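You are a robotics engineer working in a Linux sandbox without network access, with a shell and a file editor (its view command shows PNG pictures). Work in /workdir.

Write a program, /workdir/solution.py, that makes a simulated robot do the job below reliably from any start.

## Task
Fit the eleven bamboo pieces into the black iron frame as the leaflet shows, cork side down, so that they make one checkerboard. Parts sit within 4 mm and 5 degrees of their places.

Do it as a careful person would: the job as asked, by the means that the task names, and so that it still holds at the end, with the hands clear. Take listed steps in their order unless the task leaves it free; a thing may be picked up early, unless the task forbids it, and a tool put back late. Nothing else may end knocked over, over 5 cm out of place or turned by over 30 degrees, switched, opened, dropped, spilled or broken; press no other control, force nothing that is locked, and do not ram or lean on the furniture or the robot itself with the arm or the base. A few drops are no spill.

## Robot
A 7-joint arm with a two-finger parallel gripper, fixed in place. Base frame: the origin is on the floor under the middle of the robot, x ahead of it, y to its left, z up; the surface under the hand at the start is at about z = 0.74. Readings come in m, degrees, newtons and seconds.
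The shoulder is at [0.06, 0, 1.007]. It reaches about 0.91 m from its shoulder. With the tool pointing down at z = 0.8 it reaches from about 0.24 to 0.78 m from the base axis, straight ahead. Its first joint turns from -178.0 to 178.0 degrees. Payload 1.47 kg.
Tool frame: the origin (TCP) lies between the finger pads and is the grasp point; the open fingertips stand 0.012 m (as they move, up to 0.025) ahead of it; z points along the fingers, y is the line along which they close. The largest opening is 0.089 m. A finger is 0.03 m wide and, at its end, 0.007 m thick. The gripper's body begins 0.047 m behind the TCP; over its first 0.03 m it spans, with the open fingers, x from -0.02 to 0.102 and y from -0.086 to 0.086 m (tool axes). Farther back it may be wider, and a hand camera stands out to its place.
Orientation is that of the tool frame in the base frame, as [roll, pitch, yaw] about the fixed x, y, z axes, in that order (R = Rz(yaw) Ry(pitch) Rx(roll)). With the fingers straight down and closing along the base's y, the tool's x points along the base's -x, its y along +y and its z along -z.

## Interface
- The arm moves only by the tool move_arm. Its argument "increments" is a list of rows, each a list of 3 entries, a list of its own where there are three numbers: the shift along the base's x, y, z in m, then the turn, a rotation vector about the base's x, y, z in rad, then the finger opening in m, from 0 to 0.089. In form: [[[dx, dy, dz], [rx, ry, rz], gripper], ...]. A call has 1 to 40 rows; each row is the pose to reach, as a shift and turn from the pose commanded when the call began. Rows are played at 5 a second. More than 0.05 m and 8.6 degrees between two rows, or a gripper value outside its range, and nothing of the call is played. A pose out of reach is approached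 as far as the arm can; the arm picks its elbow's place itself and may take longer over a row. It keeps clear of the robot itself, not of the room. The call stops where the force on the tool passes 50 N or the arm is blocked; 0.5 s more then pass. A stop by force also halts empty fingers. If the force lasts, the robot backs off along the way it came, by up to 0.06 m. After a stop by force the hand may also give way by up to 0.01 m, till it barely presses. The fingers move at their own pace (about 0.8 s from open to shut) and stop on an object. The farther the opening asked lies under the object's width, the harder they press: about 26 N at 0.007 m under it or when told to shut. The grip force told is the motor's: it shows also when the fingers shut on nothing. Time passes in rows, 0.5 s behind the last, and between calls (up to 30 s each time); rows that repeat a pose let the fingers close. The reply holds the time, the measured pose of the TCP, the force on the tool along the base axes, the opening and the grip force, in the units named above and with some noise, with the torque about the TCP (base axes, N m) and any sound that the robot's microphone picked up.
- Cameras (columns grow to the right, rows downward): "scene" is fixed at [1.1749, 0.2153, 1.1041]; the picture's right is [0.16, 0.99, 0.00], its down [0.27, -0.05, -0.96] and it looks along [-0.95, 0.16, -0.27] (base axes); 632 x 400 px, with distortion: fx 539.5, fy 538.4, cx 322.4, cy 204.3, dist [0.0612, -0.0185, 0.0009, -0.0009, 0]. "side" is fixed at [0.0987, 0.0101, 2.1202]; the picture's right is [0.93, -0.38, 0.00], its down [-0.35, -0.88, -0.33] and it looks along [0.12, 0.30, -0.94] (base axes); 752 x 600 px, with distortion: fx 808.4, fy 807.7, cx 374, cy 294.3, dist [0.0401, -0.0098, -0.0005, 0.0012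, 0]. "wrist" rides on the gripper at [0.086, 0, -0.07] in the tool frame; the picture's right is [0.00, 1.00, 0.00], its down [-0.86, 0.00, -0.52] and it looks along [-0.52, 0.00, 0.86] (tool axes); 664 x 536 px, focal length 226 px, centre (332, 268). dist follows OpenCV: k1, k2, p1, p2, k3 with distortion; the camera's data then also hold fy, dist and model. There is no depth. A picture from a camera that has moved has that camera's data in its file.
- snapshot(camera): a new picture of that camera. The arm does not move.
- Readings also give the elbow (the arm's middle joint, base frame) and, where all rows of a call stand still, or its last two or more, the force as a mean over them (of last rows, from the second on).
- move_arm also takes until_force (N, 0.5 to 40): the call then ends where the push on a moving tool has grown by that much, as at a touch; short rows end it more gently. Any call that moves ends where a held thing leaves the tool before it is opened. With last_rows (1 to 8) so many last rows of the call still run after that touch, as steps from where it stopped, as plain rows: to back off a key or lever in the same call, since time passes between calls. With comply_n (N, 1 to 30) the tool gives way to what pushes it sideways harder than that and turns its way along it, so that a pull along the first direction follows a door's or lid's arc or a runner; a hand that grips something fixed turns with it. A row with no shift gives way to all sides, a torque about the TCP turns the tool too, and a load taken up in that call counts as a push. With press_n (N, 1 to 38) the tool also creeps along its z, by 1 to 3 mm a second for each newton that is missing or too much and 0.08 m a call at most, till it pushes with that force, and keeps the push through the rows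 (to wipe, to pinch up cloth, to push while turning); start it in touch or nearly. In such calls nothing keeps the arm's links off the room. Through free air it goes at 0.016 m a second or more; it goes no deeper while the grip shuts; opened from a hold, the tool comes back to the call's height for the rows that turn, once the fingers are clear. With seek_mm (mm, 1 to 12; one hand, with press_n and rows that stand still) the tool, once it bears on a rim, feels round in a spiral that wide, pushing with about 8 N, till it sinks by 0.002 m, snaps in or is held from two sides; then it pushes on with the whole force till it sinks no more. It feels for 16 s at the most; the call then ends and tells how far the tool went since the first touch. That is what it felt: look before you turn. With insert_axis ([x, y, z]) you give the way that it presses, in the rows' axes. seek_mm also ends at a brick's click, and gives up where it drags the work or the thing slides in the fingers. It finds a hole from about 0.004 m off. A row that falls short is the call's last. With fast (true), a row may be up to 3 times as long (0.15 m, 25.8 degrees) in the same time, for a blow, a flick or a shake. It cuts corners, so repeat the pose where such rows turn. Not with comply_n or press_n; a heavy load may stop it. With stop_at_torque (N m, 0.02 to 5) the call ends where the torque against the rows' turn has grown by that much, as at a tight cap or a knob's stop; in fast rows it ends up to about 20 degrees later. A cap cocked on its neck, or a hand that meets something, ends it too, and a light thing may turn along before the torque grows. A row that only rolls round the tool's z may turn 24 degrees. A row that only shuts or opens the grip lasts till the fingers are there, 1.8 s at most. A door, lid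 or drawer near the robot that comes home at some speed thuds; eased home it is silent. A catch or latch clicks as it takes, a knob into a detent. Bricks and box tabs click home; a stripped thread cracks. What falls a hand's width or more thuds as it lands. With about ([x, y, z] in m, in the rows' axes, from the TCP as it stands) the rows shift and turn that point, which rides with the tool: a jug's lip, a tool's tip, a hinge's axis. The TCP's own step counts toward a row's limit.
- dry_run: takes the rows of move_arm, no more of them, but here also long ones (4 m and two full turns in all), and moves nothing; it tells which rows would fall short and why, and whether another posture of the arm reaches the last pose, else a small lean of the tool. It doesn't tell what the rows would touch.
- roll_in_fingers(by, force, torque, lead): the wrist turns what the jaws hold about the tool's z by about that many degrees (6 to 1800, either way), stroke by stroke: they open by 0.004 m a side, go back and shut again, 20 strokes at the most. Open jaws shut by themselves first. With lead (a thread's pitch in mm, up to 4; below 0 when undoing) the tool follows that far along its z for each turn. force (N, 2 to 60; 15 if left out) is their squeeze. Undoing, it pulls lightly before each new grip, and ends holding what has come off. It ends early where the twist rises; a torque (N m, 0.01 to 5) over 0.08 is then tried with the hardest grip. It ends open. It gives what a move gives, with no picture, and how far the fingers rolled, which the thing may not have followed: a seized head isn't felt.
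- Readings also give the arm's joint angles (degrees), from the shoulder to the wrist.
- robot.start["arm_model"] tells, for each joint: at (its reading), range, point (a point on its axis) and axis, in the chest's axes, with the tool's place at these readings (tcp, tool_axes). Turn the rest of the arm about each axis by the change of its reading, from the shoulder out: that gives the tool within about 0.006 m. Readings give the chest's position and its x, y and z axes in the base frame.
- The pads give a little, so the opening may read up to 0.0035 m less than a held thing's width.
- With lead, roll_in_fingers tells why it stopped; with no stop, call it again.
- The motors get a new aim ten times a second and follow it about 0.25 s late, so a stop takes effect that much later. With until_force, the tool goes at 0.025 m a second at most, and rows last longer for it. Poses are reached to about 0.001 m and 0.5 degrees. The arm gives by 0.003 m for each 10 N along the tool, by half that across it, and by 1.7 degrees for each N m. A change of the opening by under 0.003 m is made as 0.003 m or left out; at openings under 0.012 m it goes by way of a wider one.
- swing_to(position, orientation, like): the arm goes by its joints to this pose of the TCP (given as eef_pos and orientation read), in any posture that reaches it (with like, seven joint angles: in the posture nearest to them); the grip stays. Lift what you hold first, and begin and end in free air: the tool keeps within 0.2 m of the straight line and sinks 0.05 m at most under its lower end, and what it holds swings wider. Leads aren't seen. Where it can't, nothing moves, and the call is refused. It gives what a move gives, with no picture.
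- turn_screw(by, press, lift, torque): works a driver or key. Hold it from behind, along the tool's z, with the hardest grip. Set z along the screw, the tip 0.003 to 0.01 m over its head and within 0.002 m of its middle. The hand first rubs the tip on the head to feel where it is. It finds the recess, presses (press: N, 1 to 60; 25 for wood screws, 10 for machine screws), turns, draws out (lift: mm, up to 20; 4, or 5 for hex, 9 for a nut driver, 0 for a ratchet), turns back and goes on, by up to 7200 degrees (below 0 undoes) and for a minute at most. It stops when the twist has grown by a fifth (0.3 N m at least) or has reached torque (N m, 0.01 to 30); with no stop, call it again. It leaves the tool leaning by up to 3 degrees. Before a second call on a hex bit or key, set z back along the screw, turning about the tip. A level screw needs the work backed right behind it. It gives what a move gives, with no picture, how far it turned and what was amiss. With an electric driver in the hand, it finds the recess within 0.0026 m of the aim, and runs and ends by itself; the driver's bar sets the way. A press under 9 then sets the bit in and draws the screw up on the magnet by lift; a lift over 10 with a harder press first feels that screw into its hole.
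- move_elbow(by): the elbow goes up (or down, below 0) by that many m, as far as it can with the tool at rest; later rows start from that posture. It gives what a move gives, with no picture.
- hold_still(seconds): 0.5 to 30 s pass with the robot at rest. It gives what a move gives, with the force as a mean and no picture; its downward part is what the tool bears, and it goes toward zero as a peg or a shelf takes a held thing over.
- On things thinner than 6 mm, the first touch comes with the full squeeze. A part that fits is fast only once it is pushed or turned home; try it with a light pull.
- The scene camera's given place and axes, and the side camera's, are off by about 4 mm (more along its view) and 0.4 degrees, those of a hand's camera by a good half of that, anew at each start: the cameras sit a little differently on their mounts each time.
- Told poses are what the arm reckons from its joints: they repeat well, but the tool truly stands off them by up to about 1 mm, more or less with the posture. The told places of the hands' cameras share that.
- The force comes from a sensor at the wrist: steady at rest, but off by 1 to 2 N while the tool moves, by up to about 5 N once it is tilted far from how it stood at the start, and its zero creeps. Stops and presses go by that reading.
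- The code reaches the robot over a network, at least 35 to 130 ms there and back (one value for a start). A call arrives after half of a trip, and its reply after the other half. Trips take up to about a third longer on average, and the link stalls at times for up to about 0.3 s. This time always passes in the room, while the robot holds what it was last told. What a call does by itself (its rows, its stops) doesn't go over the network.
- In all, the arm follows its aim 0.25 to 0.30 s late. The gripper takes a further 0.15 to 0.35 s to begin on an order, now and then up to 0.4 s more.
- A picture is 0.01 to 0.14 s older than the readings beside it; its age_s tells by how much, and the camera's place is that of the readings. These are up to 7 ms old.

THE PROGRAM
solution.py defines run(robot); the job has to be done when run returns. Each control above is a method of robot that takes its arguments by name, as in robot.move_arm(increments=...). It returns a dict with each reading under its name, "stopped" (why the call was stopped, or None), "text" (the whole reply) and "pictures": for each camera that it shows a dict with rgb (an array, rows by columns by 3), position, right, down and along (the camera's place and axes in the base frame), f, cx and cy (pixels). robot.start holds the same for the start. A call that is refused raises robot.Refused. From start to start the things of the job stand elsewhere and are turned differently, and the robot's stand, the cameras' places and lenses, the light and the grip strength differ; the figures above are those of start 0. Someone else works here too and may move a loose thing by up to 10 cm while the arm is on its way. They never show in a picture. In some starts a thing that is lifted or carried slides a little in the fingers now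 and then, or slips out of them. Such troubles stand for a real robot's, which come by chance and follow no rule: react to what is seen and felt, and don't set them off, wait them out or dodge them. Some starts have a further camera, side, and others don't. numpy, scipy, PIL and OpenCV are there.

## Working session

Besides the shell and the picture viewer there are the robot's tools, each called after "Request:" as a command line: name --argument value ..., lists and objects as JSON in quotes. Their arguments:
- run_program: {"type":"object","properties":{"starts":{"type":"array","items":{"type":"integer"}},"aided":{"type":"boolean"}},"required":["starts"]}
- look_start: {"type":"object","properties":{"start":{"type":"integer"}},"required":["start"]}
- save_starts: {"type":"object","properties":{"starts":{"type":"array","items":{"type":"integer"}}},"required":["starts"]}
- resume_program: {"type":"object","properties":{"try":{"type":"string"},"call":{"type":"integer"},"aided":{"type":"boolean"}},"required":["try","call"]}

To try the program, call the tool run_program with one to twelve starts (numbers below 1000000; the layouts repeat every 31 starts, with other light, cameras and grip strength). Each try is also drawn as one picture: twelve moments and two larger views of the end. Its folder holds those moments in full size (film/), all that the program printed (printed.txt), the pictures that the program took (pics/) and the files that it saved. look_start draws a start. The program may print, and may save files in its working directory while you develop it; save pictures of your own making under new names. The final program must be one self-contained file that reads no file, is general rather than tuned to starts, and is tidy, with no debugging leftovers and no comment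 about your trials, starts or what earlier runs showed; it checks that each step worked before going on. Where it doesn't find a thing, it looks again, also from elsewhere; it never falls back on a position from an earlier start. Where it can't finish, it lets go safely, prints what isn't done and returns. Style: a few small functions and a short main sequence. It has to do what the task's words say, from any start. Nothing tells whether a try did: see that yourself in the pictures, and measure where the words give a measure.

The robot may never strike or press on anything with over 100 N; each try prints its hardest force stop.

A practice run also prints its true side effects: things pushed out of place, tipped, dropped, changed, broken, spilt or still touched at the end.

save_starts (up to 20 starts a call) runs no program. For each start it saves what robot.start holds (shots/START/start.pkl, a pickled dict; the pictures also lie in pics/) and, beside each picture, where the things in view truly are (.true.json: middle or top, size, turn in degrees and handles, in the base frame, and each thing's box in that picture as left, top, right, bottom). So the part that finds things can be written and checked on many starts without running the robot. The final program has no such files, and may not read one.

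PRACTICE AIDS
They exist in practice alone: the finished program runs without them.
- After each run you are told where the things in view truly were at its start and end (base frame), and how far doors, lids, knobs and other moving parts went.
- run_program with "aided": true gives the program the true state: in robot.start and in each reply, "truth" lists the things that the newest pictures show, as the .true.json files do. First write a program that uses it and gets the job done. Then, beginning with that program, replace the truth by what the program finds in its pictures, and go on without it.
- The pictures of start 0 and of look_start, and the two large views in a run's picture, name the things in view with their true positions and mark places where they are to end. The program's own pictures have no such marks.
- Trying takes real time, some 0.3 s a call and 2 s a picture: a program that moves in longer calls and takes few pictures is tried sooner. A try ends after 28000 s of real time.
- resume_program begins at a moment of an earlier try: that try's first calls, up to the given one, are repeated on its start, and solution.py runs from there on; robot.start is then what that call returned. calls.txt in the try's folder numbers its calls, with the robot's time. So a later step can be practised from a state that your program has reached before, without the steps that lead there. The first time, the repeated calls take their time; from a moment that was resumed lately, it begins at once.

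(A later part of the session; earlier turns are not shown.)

```bash
cd /workdir/dev; wc -l core.py; sed -n 1,420p core.py
```

```text
1196 core.py
"""Fits the eleven bamboo pieces into the iron frame, in the leaflet's order.

Things are found by matching their shapes to the pictures, and measured by laying their
outlines on the pictures' edges. Poses are 4 x 4 matrices in the base frame, in m and rad.
"""
from collections import namedtuple
from copy import copy
from dataclasses import dataclass, field
from itertools import product

import cv2
import numpy as np
from numpy.linalg import inv, norm
from scipy import fft
from scipy.spatial.transform import Rotation

MM, DEG, UP = 0.001, np.pi / 180, np.array([0, 0, 1])

# The leaflet's board, with the handle at the top and a dark cell at the top left.
LAYOUT = ("12233444",
          "11223454",
          "61723355",
          "66788A5B",
          "77788ABB",
          "9999AABB")
TABLE = 0.74
PITCH, HEIGHT, INSET, BEVEL, CORK = 21 * MM, 20 * MM, 0.25 * MM, 1.2 * MM, 2 * MM
FEET, FLOOR, RIM, CORNER = 3.2 * MM, 8 * MM, 15.2 * MM, 6 * MM
POCKET, OUTSIDE = np.array([84.6, 63.6]) * MM, np.array([95.4, 74.4]) * MM
LEAFLET_CELL, LEAFLET_SLOPE, LEAFLET_HALF_WIDTH, LEAFLET_TOP = 33 * MM, 60 * DEG, 0.21, 0.265

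SHOULDER = np.array([0.06, 0.0, 1.007])
UPPER_ARM, FOREARM, FOREARM_KINK, WRIST_OFFSET, HAND_LENGTH = 0.2977, 0.3512, 12.75 * DEG, 0.076, 0.247
PAD, WIDEST, REACH = 0.03, 0.089, 0.95
HOVER, CARRY, ENGAGED, RELEASE = 0.045, 0.042, 0.0135, 0.008
HAND_CORNERS = np.array([(x, side * y, z) for side in (-1, 1) for x, y, z in (
    (0.104, 0.03, -0.045), (0.11, 0.03, -0.1), (0.025, 0.086, -0.045), (-0.025, 0.086, -0.045),
    (-0.04, 0.06, -0.075), (0.05, 0.05, -0.3), (-0.05, 0.05, -0.3))])

# Tones of blocks; they also number the layers of a picture's evidence.
SEEN, LIGHT, DARK, IRON, WOOD = range(5)

# Shares of a thing's edges that lie where they should.
WRONG, UNSEEN, RIGHT = 0.45, 0.55, 0.65

# How far (along its own x, y, z, and about them) a measurement may expect a thing to be off.
FIXED = np.full(6, 1e-7)
LYING = np.array([5 * MM, 5 * MM, 1e-7, 1e-7, 1e-7, 4 * DEG])
NEARBY = np.array([5 * MM, 5 * MM, 0.7 * MM, 0.1 * DEG, 0.1 * DEG, 4 * DEG])
SEATED = np.array([0.5 * MM, 0.5 * MM, 1e-7, 1e-7, 1e-7, 0.7 * DEG])
SETTLING = np.array([2 * MM] * 3 + [2 * DEG] * 3)
FREE = np.array([5 * MM] * 3 + [6 * DEG] * 3)
MOUNT = np.array([3 * MM] * 3 + [0.3 * DEG] * 3)


class Setback(Exception):
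    """A step did not work out, and has to be begun anew."""


# ---------------------------------------------------------------- geometry

def rigid(shift=(0, 0, 0), turn=(0, 0, 0)):
    pose = np.eye(4)
    pose[:3, :3], pose[:3, 3] = Rotation.from_rotvec(turn).as_matrix(), shift
    return pose


def apply(pose, points):
    return points @ pose[:3, :3].T + pose[:3, 3]


def raised(pose, by):
    return rigid((0, 0, by)) @ pose


def difference(start, end):
    """Shift and turn, in the base's axes, that lead from one pose to the other."""
    turn = Rotation.from_matrix(end[:3, :3] @ start[:3, :3].T).as_rotvec()
    return np.r_[end[:3, 3] - start[:3, 3], turn]


def nudged(pose, change):
    moved = rigid(turn=change[3:]) @ pose
    moved[:3, 3] = pose[:3, 3] + change[:3]
    return moved


def heading(pose):
    return np.arctan2(pose[1, 0], pose[0, 0])


def turned(axis, angle):
    return rigid(turn=np.multiply(axis, angle))


def on_table(pose):
    return rigid((*pose[:2, 3], TABLE), (0, 0, heading(pose)))


def close(pose, other, distance, angle):
    change = difference(pose, other)
    return norm(change[:3]) < distance and norm(change[3:]) < angle


def bearing_of(point):
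    """The direction in which a point lies from the arm's first axis."""
    return np.arctan2(point[1] - SHOULDER[1], point[0] - SHOULDER[0])


def wrap(angle):
    return (angle + np.pi) % (2 * np.pi) - np.pi


def box(low, high):
    return np.array(list(product(*zip(low, high))))


# The turns that lay a piece on its cork, on each of its sides, and on its top.
UPRIGHT, *FALLEN = (turned(axis, np.pi / 2) for axis in (
    (0, 0, 0), (1, 0, 0), (-1, 0, 0), (0, 1, 0), (0, -1, 0), (2, 0, 0)))


def resting_face(pose):
    return max([UPRIGHT, *FALLEN], key=lambda face: face[2, :3] @ pose[2, :3])


# ---------------------------------------------------------------- the things

@dataclass(eq=False)
class Thing:
    """Convex blocks to look for, boxes to keep clear of, and a place on a base that may move."""
    name: str
    blocks: list
    boxes: np.ndarray
    underside: list = field(default_factory=list)
    slot: np.ndarray = None
    base: object = None
    place: np.ndarray = None
    last_seen: np.ndarray = None

    @property
    def pose(self):
        return self.place if self.base is None else self.base.pose @ self.place

    def put(self, pose, base=None):
        self.base, self.place = base, pose if base is None else inv(base.pose) @ pose

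    def lose(self):
        self.last_seen, self.base, self.place = self.pose, None, None

    def corners(self, pose):
        return apply(pose, np.vstack([box(*ends) for ends in self.boxes]))

    def visible_blocks(self, pose):
        return self.blocks + (self.underside if pose[2, 2] < 0.6 else [])

    def stood(self, turn, spot, level=TABLE):
        """The pose in which the thing, turned so, stands on a spot."""
        corners = self.corners(turn)
        return rigid((*spot - corners[:, :2].mean(0), level - corners[:, 2].min())) @ turn

    def distance(self, points):
        """How far each of the points is outside the thing."""
        local = apply(inv(self.pose), points)[..., None, :]
        return np.maximum(self.boxes[:, 0] - local, local - self.boxes[:, 1]).max(-1).min(-1)


def make_piece(mark):
    cells = [(x, -y) for y, row in enumerate(LAYOUT) for x, cell in enumerate(row) if cell == mark]
    middle = (np.min(cells, 0) + np.max(cells, 0)) / 2
    blocks, corks, boxes = [], [], []
    for x, y in cells:
        bare = np.array([[(x + side, y) not in cells, (x, y + side) not in cells] for side in (-1, 1)])
        inward = bare * [[1], [-1]]
        sides = ((x, y) - middle + [[-0.5], [0.5]]) * PITCH + inward * INSET
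        top = box(*np.c_[sides + inward * BEVEL, (0, HEIGHT)])[1::2]
        blocks.append((np.vstack([box(*np.c_[sides, (CORK, HEIGHT - BEVEL)]), top]), LIGHT if (x + y) % 2 else DARK))
        corks.append((box(*np.c_[sides, (0, CORK)]), DARK))
        boxes.append(np.c_[sides, (0, HEIGHT)])
    slot = rigid((*(middle - (3.5, -2.5)) * PITCH, FLOOR))
    return Thing(f"piece {int(mark, 16)}", blocks, np.array(boxes), corks, slot)


def make_frame():
    arc = np.array([(quarter * 90 + step * 30) * DEG for quarter in range(4) for step in range(4)])
    centres = np.repeat([[1, 1], [-1, 1], [-1, -1], [1, -1]], 4, axis=0) * (OUTSIDE - CORNER)
    ring = centres + CORNER * np.c_[np.cos(arc), np.sin(arc)]
    slab = np.array([(x, y, z) for x, y in ring for z in (FEET, RIM)])
    bends = [box((x - 4, y - 4, 8), (x + 4, y + 4, 16)) * MM
             for x, y in ((-27, 76), (-22, 103), (-13, 110), (13, 110), (22, 103), (27, 76))]
    handle = [np.vstack(ends) for ends in zip(bends, bends[1:])]
    (x, y), (u, v) = OUTSIDE, POCKET
    boxes = [[(-x, -y, 0), (x, y, FLOOR)], [(-0.032, y, 0), (0.032, 0.116, RIM + 2 * MM)],
             [(-x, -y, 0), (-u, y, RIM)], [(u, -y, 0), (x, y, RIM)],
             [(-x, -y, 0), (x, -v, RIM)], [(-x, v, 0), (x, y, RIM)]]
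    return Thing("frame", [(corners, IRON) for corners in [slab] + handle], np.array(boxes))


def leaflet_distance(leaflet, points, half_width=LEAFLET_HALF_WIDTH):
    """How far the points are from the leaflet, whose pose is that of the middle of its foot."""
    x, y, z = apply(inv(leaflet), points).T
    front = z * np.cos(LEAFLET_SLOPE) - y * np.sin(LEAFLET_SLOPE)
    return np.max([front, abs(x) - half_width, z - LEAFLET_TOP], axis=0)


def fingertip(opening):
    """How far the fingertips stand ahead of the TCP."""
    return np.interp(opening, (0, 0.02, 0.041, 0.062, 0.089), (0.0243, 0.0251, 0.0239, 0.0206, 0.012))


def finger_blocks(opening):
    tip, half = fingertip(opening), opening / 2
    pad = box((-0.016, half - MM, tip - 0.03), (0.016, half + 0.009, tip + MM))
    knuckle = box((-0.018, half - MM, tip - 0.06), (0.018, half + 0.019, tip - 0.033))
    root = box((-0.02, 0.7 * half + 0.005, -0.06), (0.016, 0.4 * half + 0.052, -0.045))
    return [np.vstack(ends) * (1, side, 1) for ends in ((pad, knuckle), (knuckle, root)) for side in (-1, 1)]


# ---------------------------------------------------------------- pictures

def fill(image, points, value):
    cv2.fillConvexPoly(image, cv2.convexHull(np.round(points * 16).astype(np.int32)), value, shift=4)


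def peek(image, points):
    columns, rows = np.round(points).astype(int).T
    return image[rows.clip(0, image.shape[0] - 1), columns.clip(0, image.shape[1] - 1)]


def evidence(rgb, seen):
    """Per pixel, from 0 to 1: seen, light cell, dark cell, far darker than the table, any cell."""
    level = np.log(cv2.GaussianBlur(rgb, (0, 0), 0.8) + 3)
    pixels = level[seen][::7]
    whiteness = pixels.min(1)
    level -= np.median(pixels[whiteness >= np.percentile(whiteness, 80)], axis=0)
    warm, red = level[..., 0] - level[..., 2], level[..., 0] - level[..., 1]
    wood = np.clip(0.5 + (red + 0.04 * warm - 0.11) / 0.06, 0, 1)
    light = np.clip(0.5 + (0.2 * warm - red + 0.092) / 0.05, 0, 1)
    dim = np.maximum(np.clip((-level.min(2) - 0.6) / 0.5, 0, 1), wood)
    return [np.float32(layer * seen) for layer in (1, wood * light, wood * (1 - light), dim, wood)]


class View:
    """A picture with its camera's pose; the hand's own camera has the hand blanked out."""

    def __init__(self, picture, arm=None):
        self.rgb = np.float32(picture["rgb"])
        self.focal, self.centre = picture["f"], np.array([picture["cx"], picture["cy"]]) - 0.5
        self.told = self.pose = np.eye(4)
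        self.told[:3] = np.column_stack([picture[key] for key in ("right", "down", "along", "position")])
        seen = np.ones(self.rgb.shape[:2], np.uint8)
        if arm:
            self.pose = self.told @ arm.mount_error
            for block in finger_blocks(arm.state["grip_width"]):
                fill(seen, self.project(apply(arm.pose, block)), 0)
            seen[int(self.project(apply(arm.pose, np.array([0.021, 0, -0.045])))[1]):] = 0
        self.layers = evidence(self.rgb, seen > 0)

    def project(self, points):
        local = (points - self.pose[:3, 3]) @ self.pose[:3, :3]
        pixels = self.centre + self.focal * local[..., :2] / np.maximum(local[..., 2:], 1e-4)
        return pixels.clip(-9999, 9999)

    def without(self, things):
        """A copy of the view in which the cells that the things account for are faded out."""
        tones = np.zeros(self.rgb.shape[:2], np.uint8)
        for _, corners, tone in stack(self, things):
            fill(tones, self.project(corners), tone)
        known = sum(cv2.dilate(np.float32(tones == tone), None) * self.layers[tone] for tone in (LIGHT, DARK))
        bare = copy(self)
        bare.layers = [layer * (1 - 0.88 * known) for layer in self.layers]
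        return bare

    def shows(self, point):
        return self.from_above(point, 3, 0.01)[SEEN].mean()

    def from_above(self, middle, half, grain):
        """The layers of evidence, laid on a level grid round a point."""
        ticks = np.arange(-half, half + 1) * grain
        points = np.dstack(np.meshgrid(ticks, ticks, [0])) + middle
        pixels = np.float32(self.project(points))
        return [cv2.remap(layer, pixels, None, cv2.INTER_LINEAR) for layer in self.layers]


def overlap(layer, masks):
    """The layer's sum under each mask, for every shift that keeps the mask inside it."""
    size, shifts = (fft.next_fast_len(len(layer)),) * 2, len(layer) - masks.shape[1] + 1
    spectrum = fft.rfft2(layer, size) * fft.rfft2(np.float32(masks), size).conj()
    return fft.irfft2(spectrum, size)[:, :shifts, :shifts]


def stamps(thing, poses, eye, middle, grain, border):
    """For each pose, the thing's tones as they look from the eye, cast on the level of middle."""
    shapes, shades = zip(*thing.visible_blocks(poses[0]))
    blocks = [np.array([apply(pose, corners) for pose in poses]) for corners in shapes]
    cast = [(eye - middle + (block - eye) * (middle[2] - eye[2]) / (block[..., 2:] - eye[2]))[..., :2] / grain
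            for block in blocks]
    cast = [points - 0.35 * np.sign(points - points.mean(1, keepdims=True)) for points in cast]
    half = int(min(max(abs(points).max() for points in cast), 0.25 / grain)) + border + 1
    tones = np.zeros((len(poses), 2 * half + 1, 2 * half + 1), np.uint8)
    far_to_near = np.argsort([-norm(block.mean(1) - eye, axis=1) for block in blocks], axis=0).T
    for n, order in enumerate(far_to_near):
        for k in order:
            fill(tones[n], cast[k][n] + half, shades[k])
    return tones


def match(views, thing, poses, span, grain):
    """The best of the poses, shifted by up to span, and how well it explains the pictures (0 to 1)."""
    middle = poses[0][:3, 3] + (0, 0, 0.012)
    margin, border = int(span / grain), round(0.008 / grain)
    own_tones, any_tone, weight = ((LIGHT, DARK), WOOD, 1) if thing.underside else ((IRON,), IRON, 3)
    hits = np.zeros((len(poses), 2 * margin + 1, 2 * margin + 1), np.float32)
    area = hits + (PITCH / grain) ** 2 / 2
    for view in views:
        tones = stamps(thing, poses, view.pose[:3, 3], middle, grain, border)
        layers = view.from_above(middle, tones.shape[1] // 2 + margin, grain)
        around = np.array([cv2.dilate(stamp, None, iterations=border) > 0 for stamp in tones]) & (tones == 0)
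        hits += sum(overlap(layers[tone], tones == tone) for tone in own_tones)
        area += overlap(layers[SEEN], tones > 0) + weight * overlap(layers[any_tone], around)
    share = hits / area
    n, row, column = np.unravel_index(share.argmax(), share.shape)
    return rigid(((column - margin) * grain, (row - margin) * grain, 0)) @ poses[n], share.max()


def spun(pose, by=np.pi, step=7.5 * DEG):
    """The pose turned about the vertical in steps, up to an angle either way."""
    return [nudged(pose, (0, 0, 0, 0, 0, angle)) for angle in np.arange(-by, by + 1e-6, step)]


def stack(view, things):
    """The things' blocks before the camera, in the order in which they cover one another."""
    def cover(block):
        middle = block[1].mean(0)
        return block[2] != IRON, round((middle[2] - TABLE) / HEIGHT - 0.7), -norm(middle - view.pose[:3, 3])
    poses = [thing.pose for thing in things]
    blocks = [(n, apply(pose, corners), tone) for n, pose in enumerate(poses)
              for corners, tone in things[n].visible_blocks(pose)]
    return sorted((block for block in blocks if apply(inv(view.pose), block[1])[:, 2].min() > 0.01), key=cover)


def outline(view, things):
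    """Points on the visible edges between tones, with their outward normals, things and tones."""
    blocks = stack(view, things)
    ranks = np.zeros(view.rgb.shape[:2], np.uint8)
    rows = [np.zeros((0, 8))]
    for rank, (owner, corners, tone) in enumerate(blocks, 1):
        pixels = view.project(corners)
        fill(ranks, pixels, rank)
        hull = cv2.convexHull(np.float32(pixels), returnPoints=False)[:, 0]
        for a, b in zip(hull, np.roll(hull, -1)):
            length = norm(pixels[b] - pixels[a])
            if length > 9 and (tone != IRON or len(corners) > 16):
                shares = np.linspace(3 / length, 1 - 3 / length, min(int(length / 5), 60) + 2)[1:-1, None]
                normal = (pixels[b] - pixels[a])[::-1] * (1, -1) / length
                points = corners[a] + shares * (corners[b] - corners[a])
                rows.append(np.c_[points, np.tile((*normal, rank, owner, tone), (len(points), 1))])
    rows = np.vstack(rows)
    points, normals, (rank, owner, tone) = rows[:, :3], rows[:, 3:5], rows[:, 5:].astype(int).T
    ranks[view.layers[SEEN] == 0] = ranks[:3] = ranks[:, :3] = ranks[:, -3:] = 255
    inside, outside, beyond = (peek(ranks, view.project(points) + step * normals) for step in (-2.5, 2, 4))
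    owners, tones = np.array([(-1, 0)] + [block[::2] for block in blocks] + [(-1, 0)] * 255).T
    low = points[:, 2] - np.array([thing.corners(thing.pose)[:, 2].min() for thing in things])[owner] < 8 * MM
    keep = (inside == rank) & (outside < rank) & (outside == beyond) & (tones[outside] != tone)
    keep &= ~low | (tone == IRON)
    inner, seam = owners[outside] == owner, np.isin(tones[outside], (LIGHT, DARK))
    trust = np.select([inner, low | seam, tone == IRON], [1.5, 0.08, 1], 0.4)
    chequered = inner & np.array([thing.pose[2, 2] > 0.6 for thing in things])[owner]
    return [values[keep] for values in (points, normals, owner, tone, chequered, trust)]


def edge_offsets(view, pixels, normals, reach):
    """How far along each normal the nearest clear step in colour lies, and how clear it is."""
    across = np.arange(-reach - 2.5, reach + 2.6, 0.5)
    lines = pixels[:, None] + across[:, None] * normals[:, None]
    along = (normals[:, ::-1] * (1, -1))[:, None]
    colour = np.mean([cv2.remap(view.rgb, np.float32(lines + step * along), None, cv2.INTER_LINEAR)
                      for step in range(-2, 3)], axis=0)

    def slope(values):
        return values[:, 4:] - values[:, :-4] + 2 * (values[:, 3:-1] - values[:, 1:-3])
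    steep = norm(slope(colour ** 2.1), axis=2)
    before, here, after = steep[:, :-2], steep[:, 1:-1], steep[:, 2:]
    contrast = norm(slope(colour) / (colour[:, 2:-2] + 10), axis=2)[:, 1:-1]
    merit = contrast * (here >= before) * (here > after) / (1 + (across[3:-3] / reach) ** 2)
    offsets = across[3:-3] + 0.25 * (before - after) / np.minimum(before - 2 * here + after, -1e-6)
    best = np.arange(len(pixels)), merit.argmax(1)
    return np.where(merit[best] > 0, offsets[best], reach), np.minimum(merit[best], 1)


def edge_equations(view, things, reach):
    """Offsets of the edges from the outlines, and how they change as things and camera move."""
    points, normals, owner, tone, chequered, trust = outline(view, things)
    if not len(points):
        return None
    pixels = view.project(points)
    offsets, clear = edge_offsets(view, pixels, normals, reach)
    pull = np.stack([((view.project(points + step) - pixels) * normals).sum(1) for step in np.eye(3) * 1e-5], 1) * 1e5
    rates = np.zeros((len(points), len(things) + 1, 6))
    for n, mover in enumerate(things + [view]):
        sense = np.array([-1 if mover is view else mover in (thing, thing.base) for thing in things])[owner, None]
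        axes, origin = mover.pose[:3, :3], mover.pose[:3, 3]
        rates[:, n] = sense * np.c_[pull @ axes, np.cross(points - origin, pull) @ axes]
    brighter = peek(view.rgb, pixels - 3 * normals).sum(1) > peek(view.rgb, pixels + 3 * normals).sum(1)
    wooden = (peek(view.layers[WOOD], pixels - 2.5 * normals) > 0.3) & (~chequered | (brighter == (tone == LIGHT)))
    return rates, offsets, trust, clear, (wooden | (tone == IRON)) & (clear > 0.3)


def edge_share(rates, weights, on_edge):
    """The share of a thing's edges that lie right, of all or of those that run one way; UNSEEN without any."""
    ways = abs(rates[:, 0]) > abs(rates[:, 1])
    hits, counts = (np.bincount(ways, weights * rates.any(1) * part, 2) for part in (on_edge, 1))
    return min((hits.sum() + 4 * UNSEEN) / (counts.sum() + 4), *(hits + 8) / (counts + 8))


def refine(views, play, camera_play=FIXED, reaches=(6, 4, 2, 1.5)):
    """Moves the things, within their play, till their outlines lie on the edges in the pictures.

    Returns for each thing the share of its edges that do so, with those of the things on it.
    """
```

```bash
cd /workdir/dev; cat mk.sh; cat trailer.py; cat stress.py; cat stress2.py
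```

```text
#!/bin/sh
cd /workdir/dev; cat core.py "$@" > ../solution.py; python -m py_compile ../solution.py && echo built


# ======== practice diagnostics ========
import pickle as _pickle, time as _time, traceback as _tb, copy as _copy
_NAMES = "stepped zigzag crooked notched tee corner angle square long hooked thick".split()
_log = open("log.txt", "w")
_S = dict(n=0, work=None, truth={}, pic=0)
def L(*a):
    print(*a, file=_log); _log.flush()
def _mm(d): return "[%s | %s]" % (" ".join("%.2f" % v for v in np.array(d[:3]) / MM), " ".join("%.2f" % v for v in np.array(d[3:]) / DEG))
def _tname(t): return "iron frame" if t.name == "frame" else _NAMES[int(t.name.split()[1]) - 1] + " bamboo piece"
def _terr(t):
    tr = _S["truth"].get(_tname(t))
    if tr is None or t.place is None: return ""
    c = apply(t.pose, np.array([0, .022, .009]) if t.name == "frame" else np.array([0, 0, .01]))
    return "vs truth %s yaw %.1f tilt %s" % (np.round((c - tr["centre"]) / MM, 1), wrap(2 * (heading(t.pose) - tr["yaw"] * DEG)) / 2 / DEG, tr.get("tilt"))
def _tamper(f, k): return f(**k)
class _Robot:
    def __init__(s, r): s._r = r; s.start = r.start; s.Refused = r.Refused; s._take(r.start)
    def _take(s, o):
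        for t in o.get("truth") or []: _S["truth"][t["name"]] = t
    def __getattr__(s, name):
        f = getattr(s._r, name)
        def call(**k):
            _S["n"] += 1
            try: o = _tamper(f, k) if name == "move_arm" else f(**k)
            except Exception as e:
                L("  #%d %s REFUSED %s" % (_S["n"], name, e)); raise
            s._take(o)
            if name == "snapshot": _S["pic"] = _S["n"]; L("  #%d snapshot" % _S["n"])
            elif "eef_pos" in o:
                L("  #%d %s n%d %s t%.0f pos %s ori %s g%.1f/%.0f F%s J%s %s" % (_S["n"], name[:4], len(k.get("increments", [])), {a: b for a, b in k.items() if a in ("until_force", "press_n", "seek_mm", "comply_n")} or "", o["t"], o["eef_pos"], o["orientation"], o["grip_width"] / MM, o["grip_force"], o["wrist_force"], np.round(o["joint angles"]).astype(int).tolist(), o["stopped"] or ""))
            return o
        return call
def _wrap(name, before=None, after=None):
    f = globals()[name]
    def g(*a, **k):
        c = before(*a, **k) if before else None
        try: r = f(*a, **k)
        except Setback as e:
            L("!", name, "setback:", e); raise
        if after: after(r, c, *a, **k)
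        return r
    globals()[name] = g
def _state():
    w = _S["work"]
    return dict(arm=w.arm.pose, width=w.arm.state["grip_width"], mount=w.arm.mount_error, leaflet=w.leaflet, truth=dict(_S["truth"]),
                things={t.name: (None if t.place is None else t.pose, "arm" if t.base is w.arm else "frame" if t.base is w.frame else None) for t in [w.frame] + w.pieces})
_look = Arm.look
def _look2(self):
    v = _look(self); _S.setdefault("looks", {})[_S["pic"]] = _state(); _pickle.dump(_S["looks"], open("looks.pkl", "wb")); return v
Arm.look = _look2
_winit = Work.__init__
def _winit2(self, robot): _winit(self, robot); _S["work"] = self
Work.__init__ = _winit2
def _bf(r, c, views, t, poses, *a):
    w = _S["work"]; rel = "slot " + _mm(difference(t.slot, t.place)) if t.base is w.frame else ""
    L("    fit %s n%d %.2f moved %s %s %s mytilt %.0f" % (t.name, len(poses), r, _mm(difference(poses[0], t.pose)), rel, _terr(t), np.arccos(min(t.pose[2, 2], 1)) / DEG))
_wrap("best_fit", None, _bf)
_wrap("track_frame", None, lambda r, c, w, views: L("    seats", " ".join("%d:%.1f,%.1f,%.1f" % (n + 1, *(difference(p.slot, p.place)[[0, 1, 5]] / (MM, MM, DEG))) for n, p in enumerate(w.pieces) if p.base is w.frame)))
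_wrap("take_stock", None, lambda r, c, w, *a: L("    stock missing", [(p.name, _S["truth"].get(_tname(p), {}).get("centre"), _S["truth"].get(_tname(p), {}).get("tilt")) for p in w.missing]))
def _sv(r, c, work):
    _S["surveyed"] = True
    L("survey mount", _mm(difference(np.eye(4), work.arm.mount_error)), "leaflet", None if work.leaflet is None else np.round([*work.leaflet[:2, 3], heading(work.leaflet) / DEG], 3), "missing", [p.name for p in work.pieces if p.place is None])
_wrap("survey", None, _sv)
def _pl(r, c, work, piece):
    piece, r = r; q = to_polar(piece.pose @ r.approach); q2 = to_polar(work.slot(piece) @ r.grip.pose)
    f = lambda q: "r%.2f az%.0f turn%.0f lean%.0f" % (q[0], *(q[[1, 3, 4]] / DEG))
    L("== plan %s cost %.1f width %.0f grip %s: %s -> %s %s (%.1fs)" % (piece.name, r.cost, r.grip.width / MM, np.round(r.grip.pose[:3, 3] / MM), f(q), f(q2), "SLOT" if r.grip.outcome is None else "STAGE" if r.grip.outcome is resting_face(piece.pose) else "TIP STAGE", _time.process_time() - c))
_wrap("plan_move", lambda *a: _time.process_time(), _pl)
_wrap("way_in", None, lambda r, c, w, p: L("    way in", _mm(difference(p.slot, inv(w.frame.pose) @ r))))
_wrap("resting_place", lambda *a: _time.process_time(), lambda r, c, w, p, o: L("    resting place", np.round(r[:3, 3], 3), "hand", np.round(to_polar(r @ inv(p.place)) / (1, DEG, 1, DEG, DEG, DEG), 2), "%.1fs" % (_time.process_time() - c)))
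for _n in ("search", "recover", "take", "insert", "set_down", "measure_piece", "check_seats", "inspect", "press", "next_step"):
    if _n in globals(): _wrap(_n, lambda *a, _n=_n, **k: _n != "next_step" and L(" >", _n))
_run = run
def run(robot):
    try: _run(_Robot(robot))
    except Exception:
        L(_tb.format_exc()); print("CRASH", _tb.format_exc()[-300:])
    w = _S["work"]
    print("calls", _S["n"], "seated", len(w.pieces_on(w.frame)), "cpu %.0f" % _time.process_time())
    L("END seated", len(w.pieces_on(w.frame)))

import random as _random
_DROPS = dict(left=5, p=0.35)
def _tamper(f, k):
    w = _S["work"]; rows = k["increments"]
    _random.seed(_S["n"] * 1000 + int(abs(w.arm.pose[0, 3]) * 1e4))
    if not (w.pieces_on(w.arm) and w.arm.holding and len(rows) >= 6 and "until_force" not in k and _DROPS["left"] and _random.random() < _DROPS["p"]):
        return f(**k)
    _DROPS["left"] -= 1
    n = max(len(rows) - _random.choice([0, 1, 2, 2, 3, 3, 4, 5]), 3)
    wide = min(w.arm.state["grip_width"] + 0.012, WIDEST)
    f(increments=rows[:n - 2] + [[a, b, wide] for a, b, _ in rows[n - 2:n]])
    o = dict(f(increments=[[[0, 0, 0], [0, 0, 0], rows[0][2]]] * 3)); o["stopped"] = "stopped in row 1: the held thing left the tool (test)"
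    return o

# turns some pieces on their side or over first, to practise righting them
import inspect as _inspect, random as _random
_WANT = {}
def _reverse_tipping(piece, face):
    corners, weight = piece.corners(face), apply(face, piece.boxes.mean((0, 1)))
    for grip, sense in product(all_grips(piece, face), (1, -1)):
        axis = sense * (face @ grip.pose)[:3, 1]
        full = turned(axis, np.pi / 2) @ face
        if full[2, 2] < face[2, 2] - 0.5:
            c = piece.corners(full); foot = c[c[:, 2] < c[:, 2].min() + MM][:, :2]; w = apply(full, piece.boxes.mean((0, 1)))[:2]
            if (foot.min(0) > w - 3 * MM).any() or (foot.max(0) < w + 3 * MM).any() or np.ptp(c[:, 2]) > 0.07: continue
            for angle in (np.pi / 2, 80 * DEG) if face is UPRIGHT and piece.name != "piece 9" else (np.pi / 2, 68 * DEG):
                tipped = turned(axis, angle) @ face
                hand = piece.stood(tipped, np.zeros(2)) @ grip.pose
                if margins(hand, None)[-1] > 0.2:
                    yield grip._replace(cost=grip.cost + 3 * (2 - hand[2, 2] ** 2 - angle), outcome=tipped)
_useful = useful_grips
def useful_grips(work, piece, face):
    if not _WANT:
        _random.seed(int(abs(work.frame.pose[0, 3]) * 200))
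        _WANT.update({p: 0 for p in work.pieces}); _WANT.update({p: _random.choice([1, 1, 2]) for p in _random.sample(work.pieces, 4) + [work.pieces[8]]})
        L("DROP plan", {p.name: n for p, n in _WANT.items() if n})
    if _WANT[piece] and (g := sorted(_reverse_tipping(piece, face), key=lambda g: g.cost)): return g
    _WANT[piece] = 0
    return _useful(work, piece, face)
_set_down = set_down
def set_down(work, piece, outcome):
    if _WANT.get(piece) and outcome is not resting_face(piece.pose): _WANT[piece] -= 1
    _set_down(work, piece, outcome)
```

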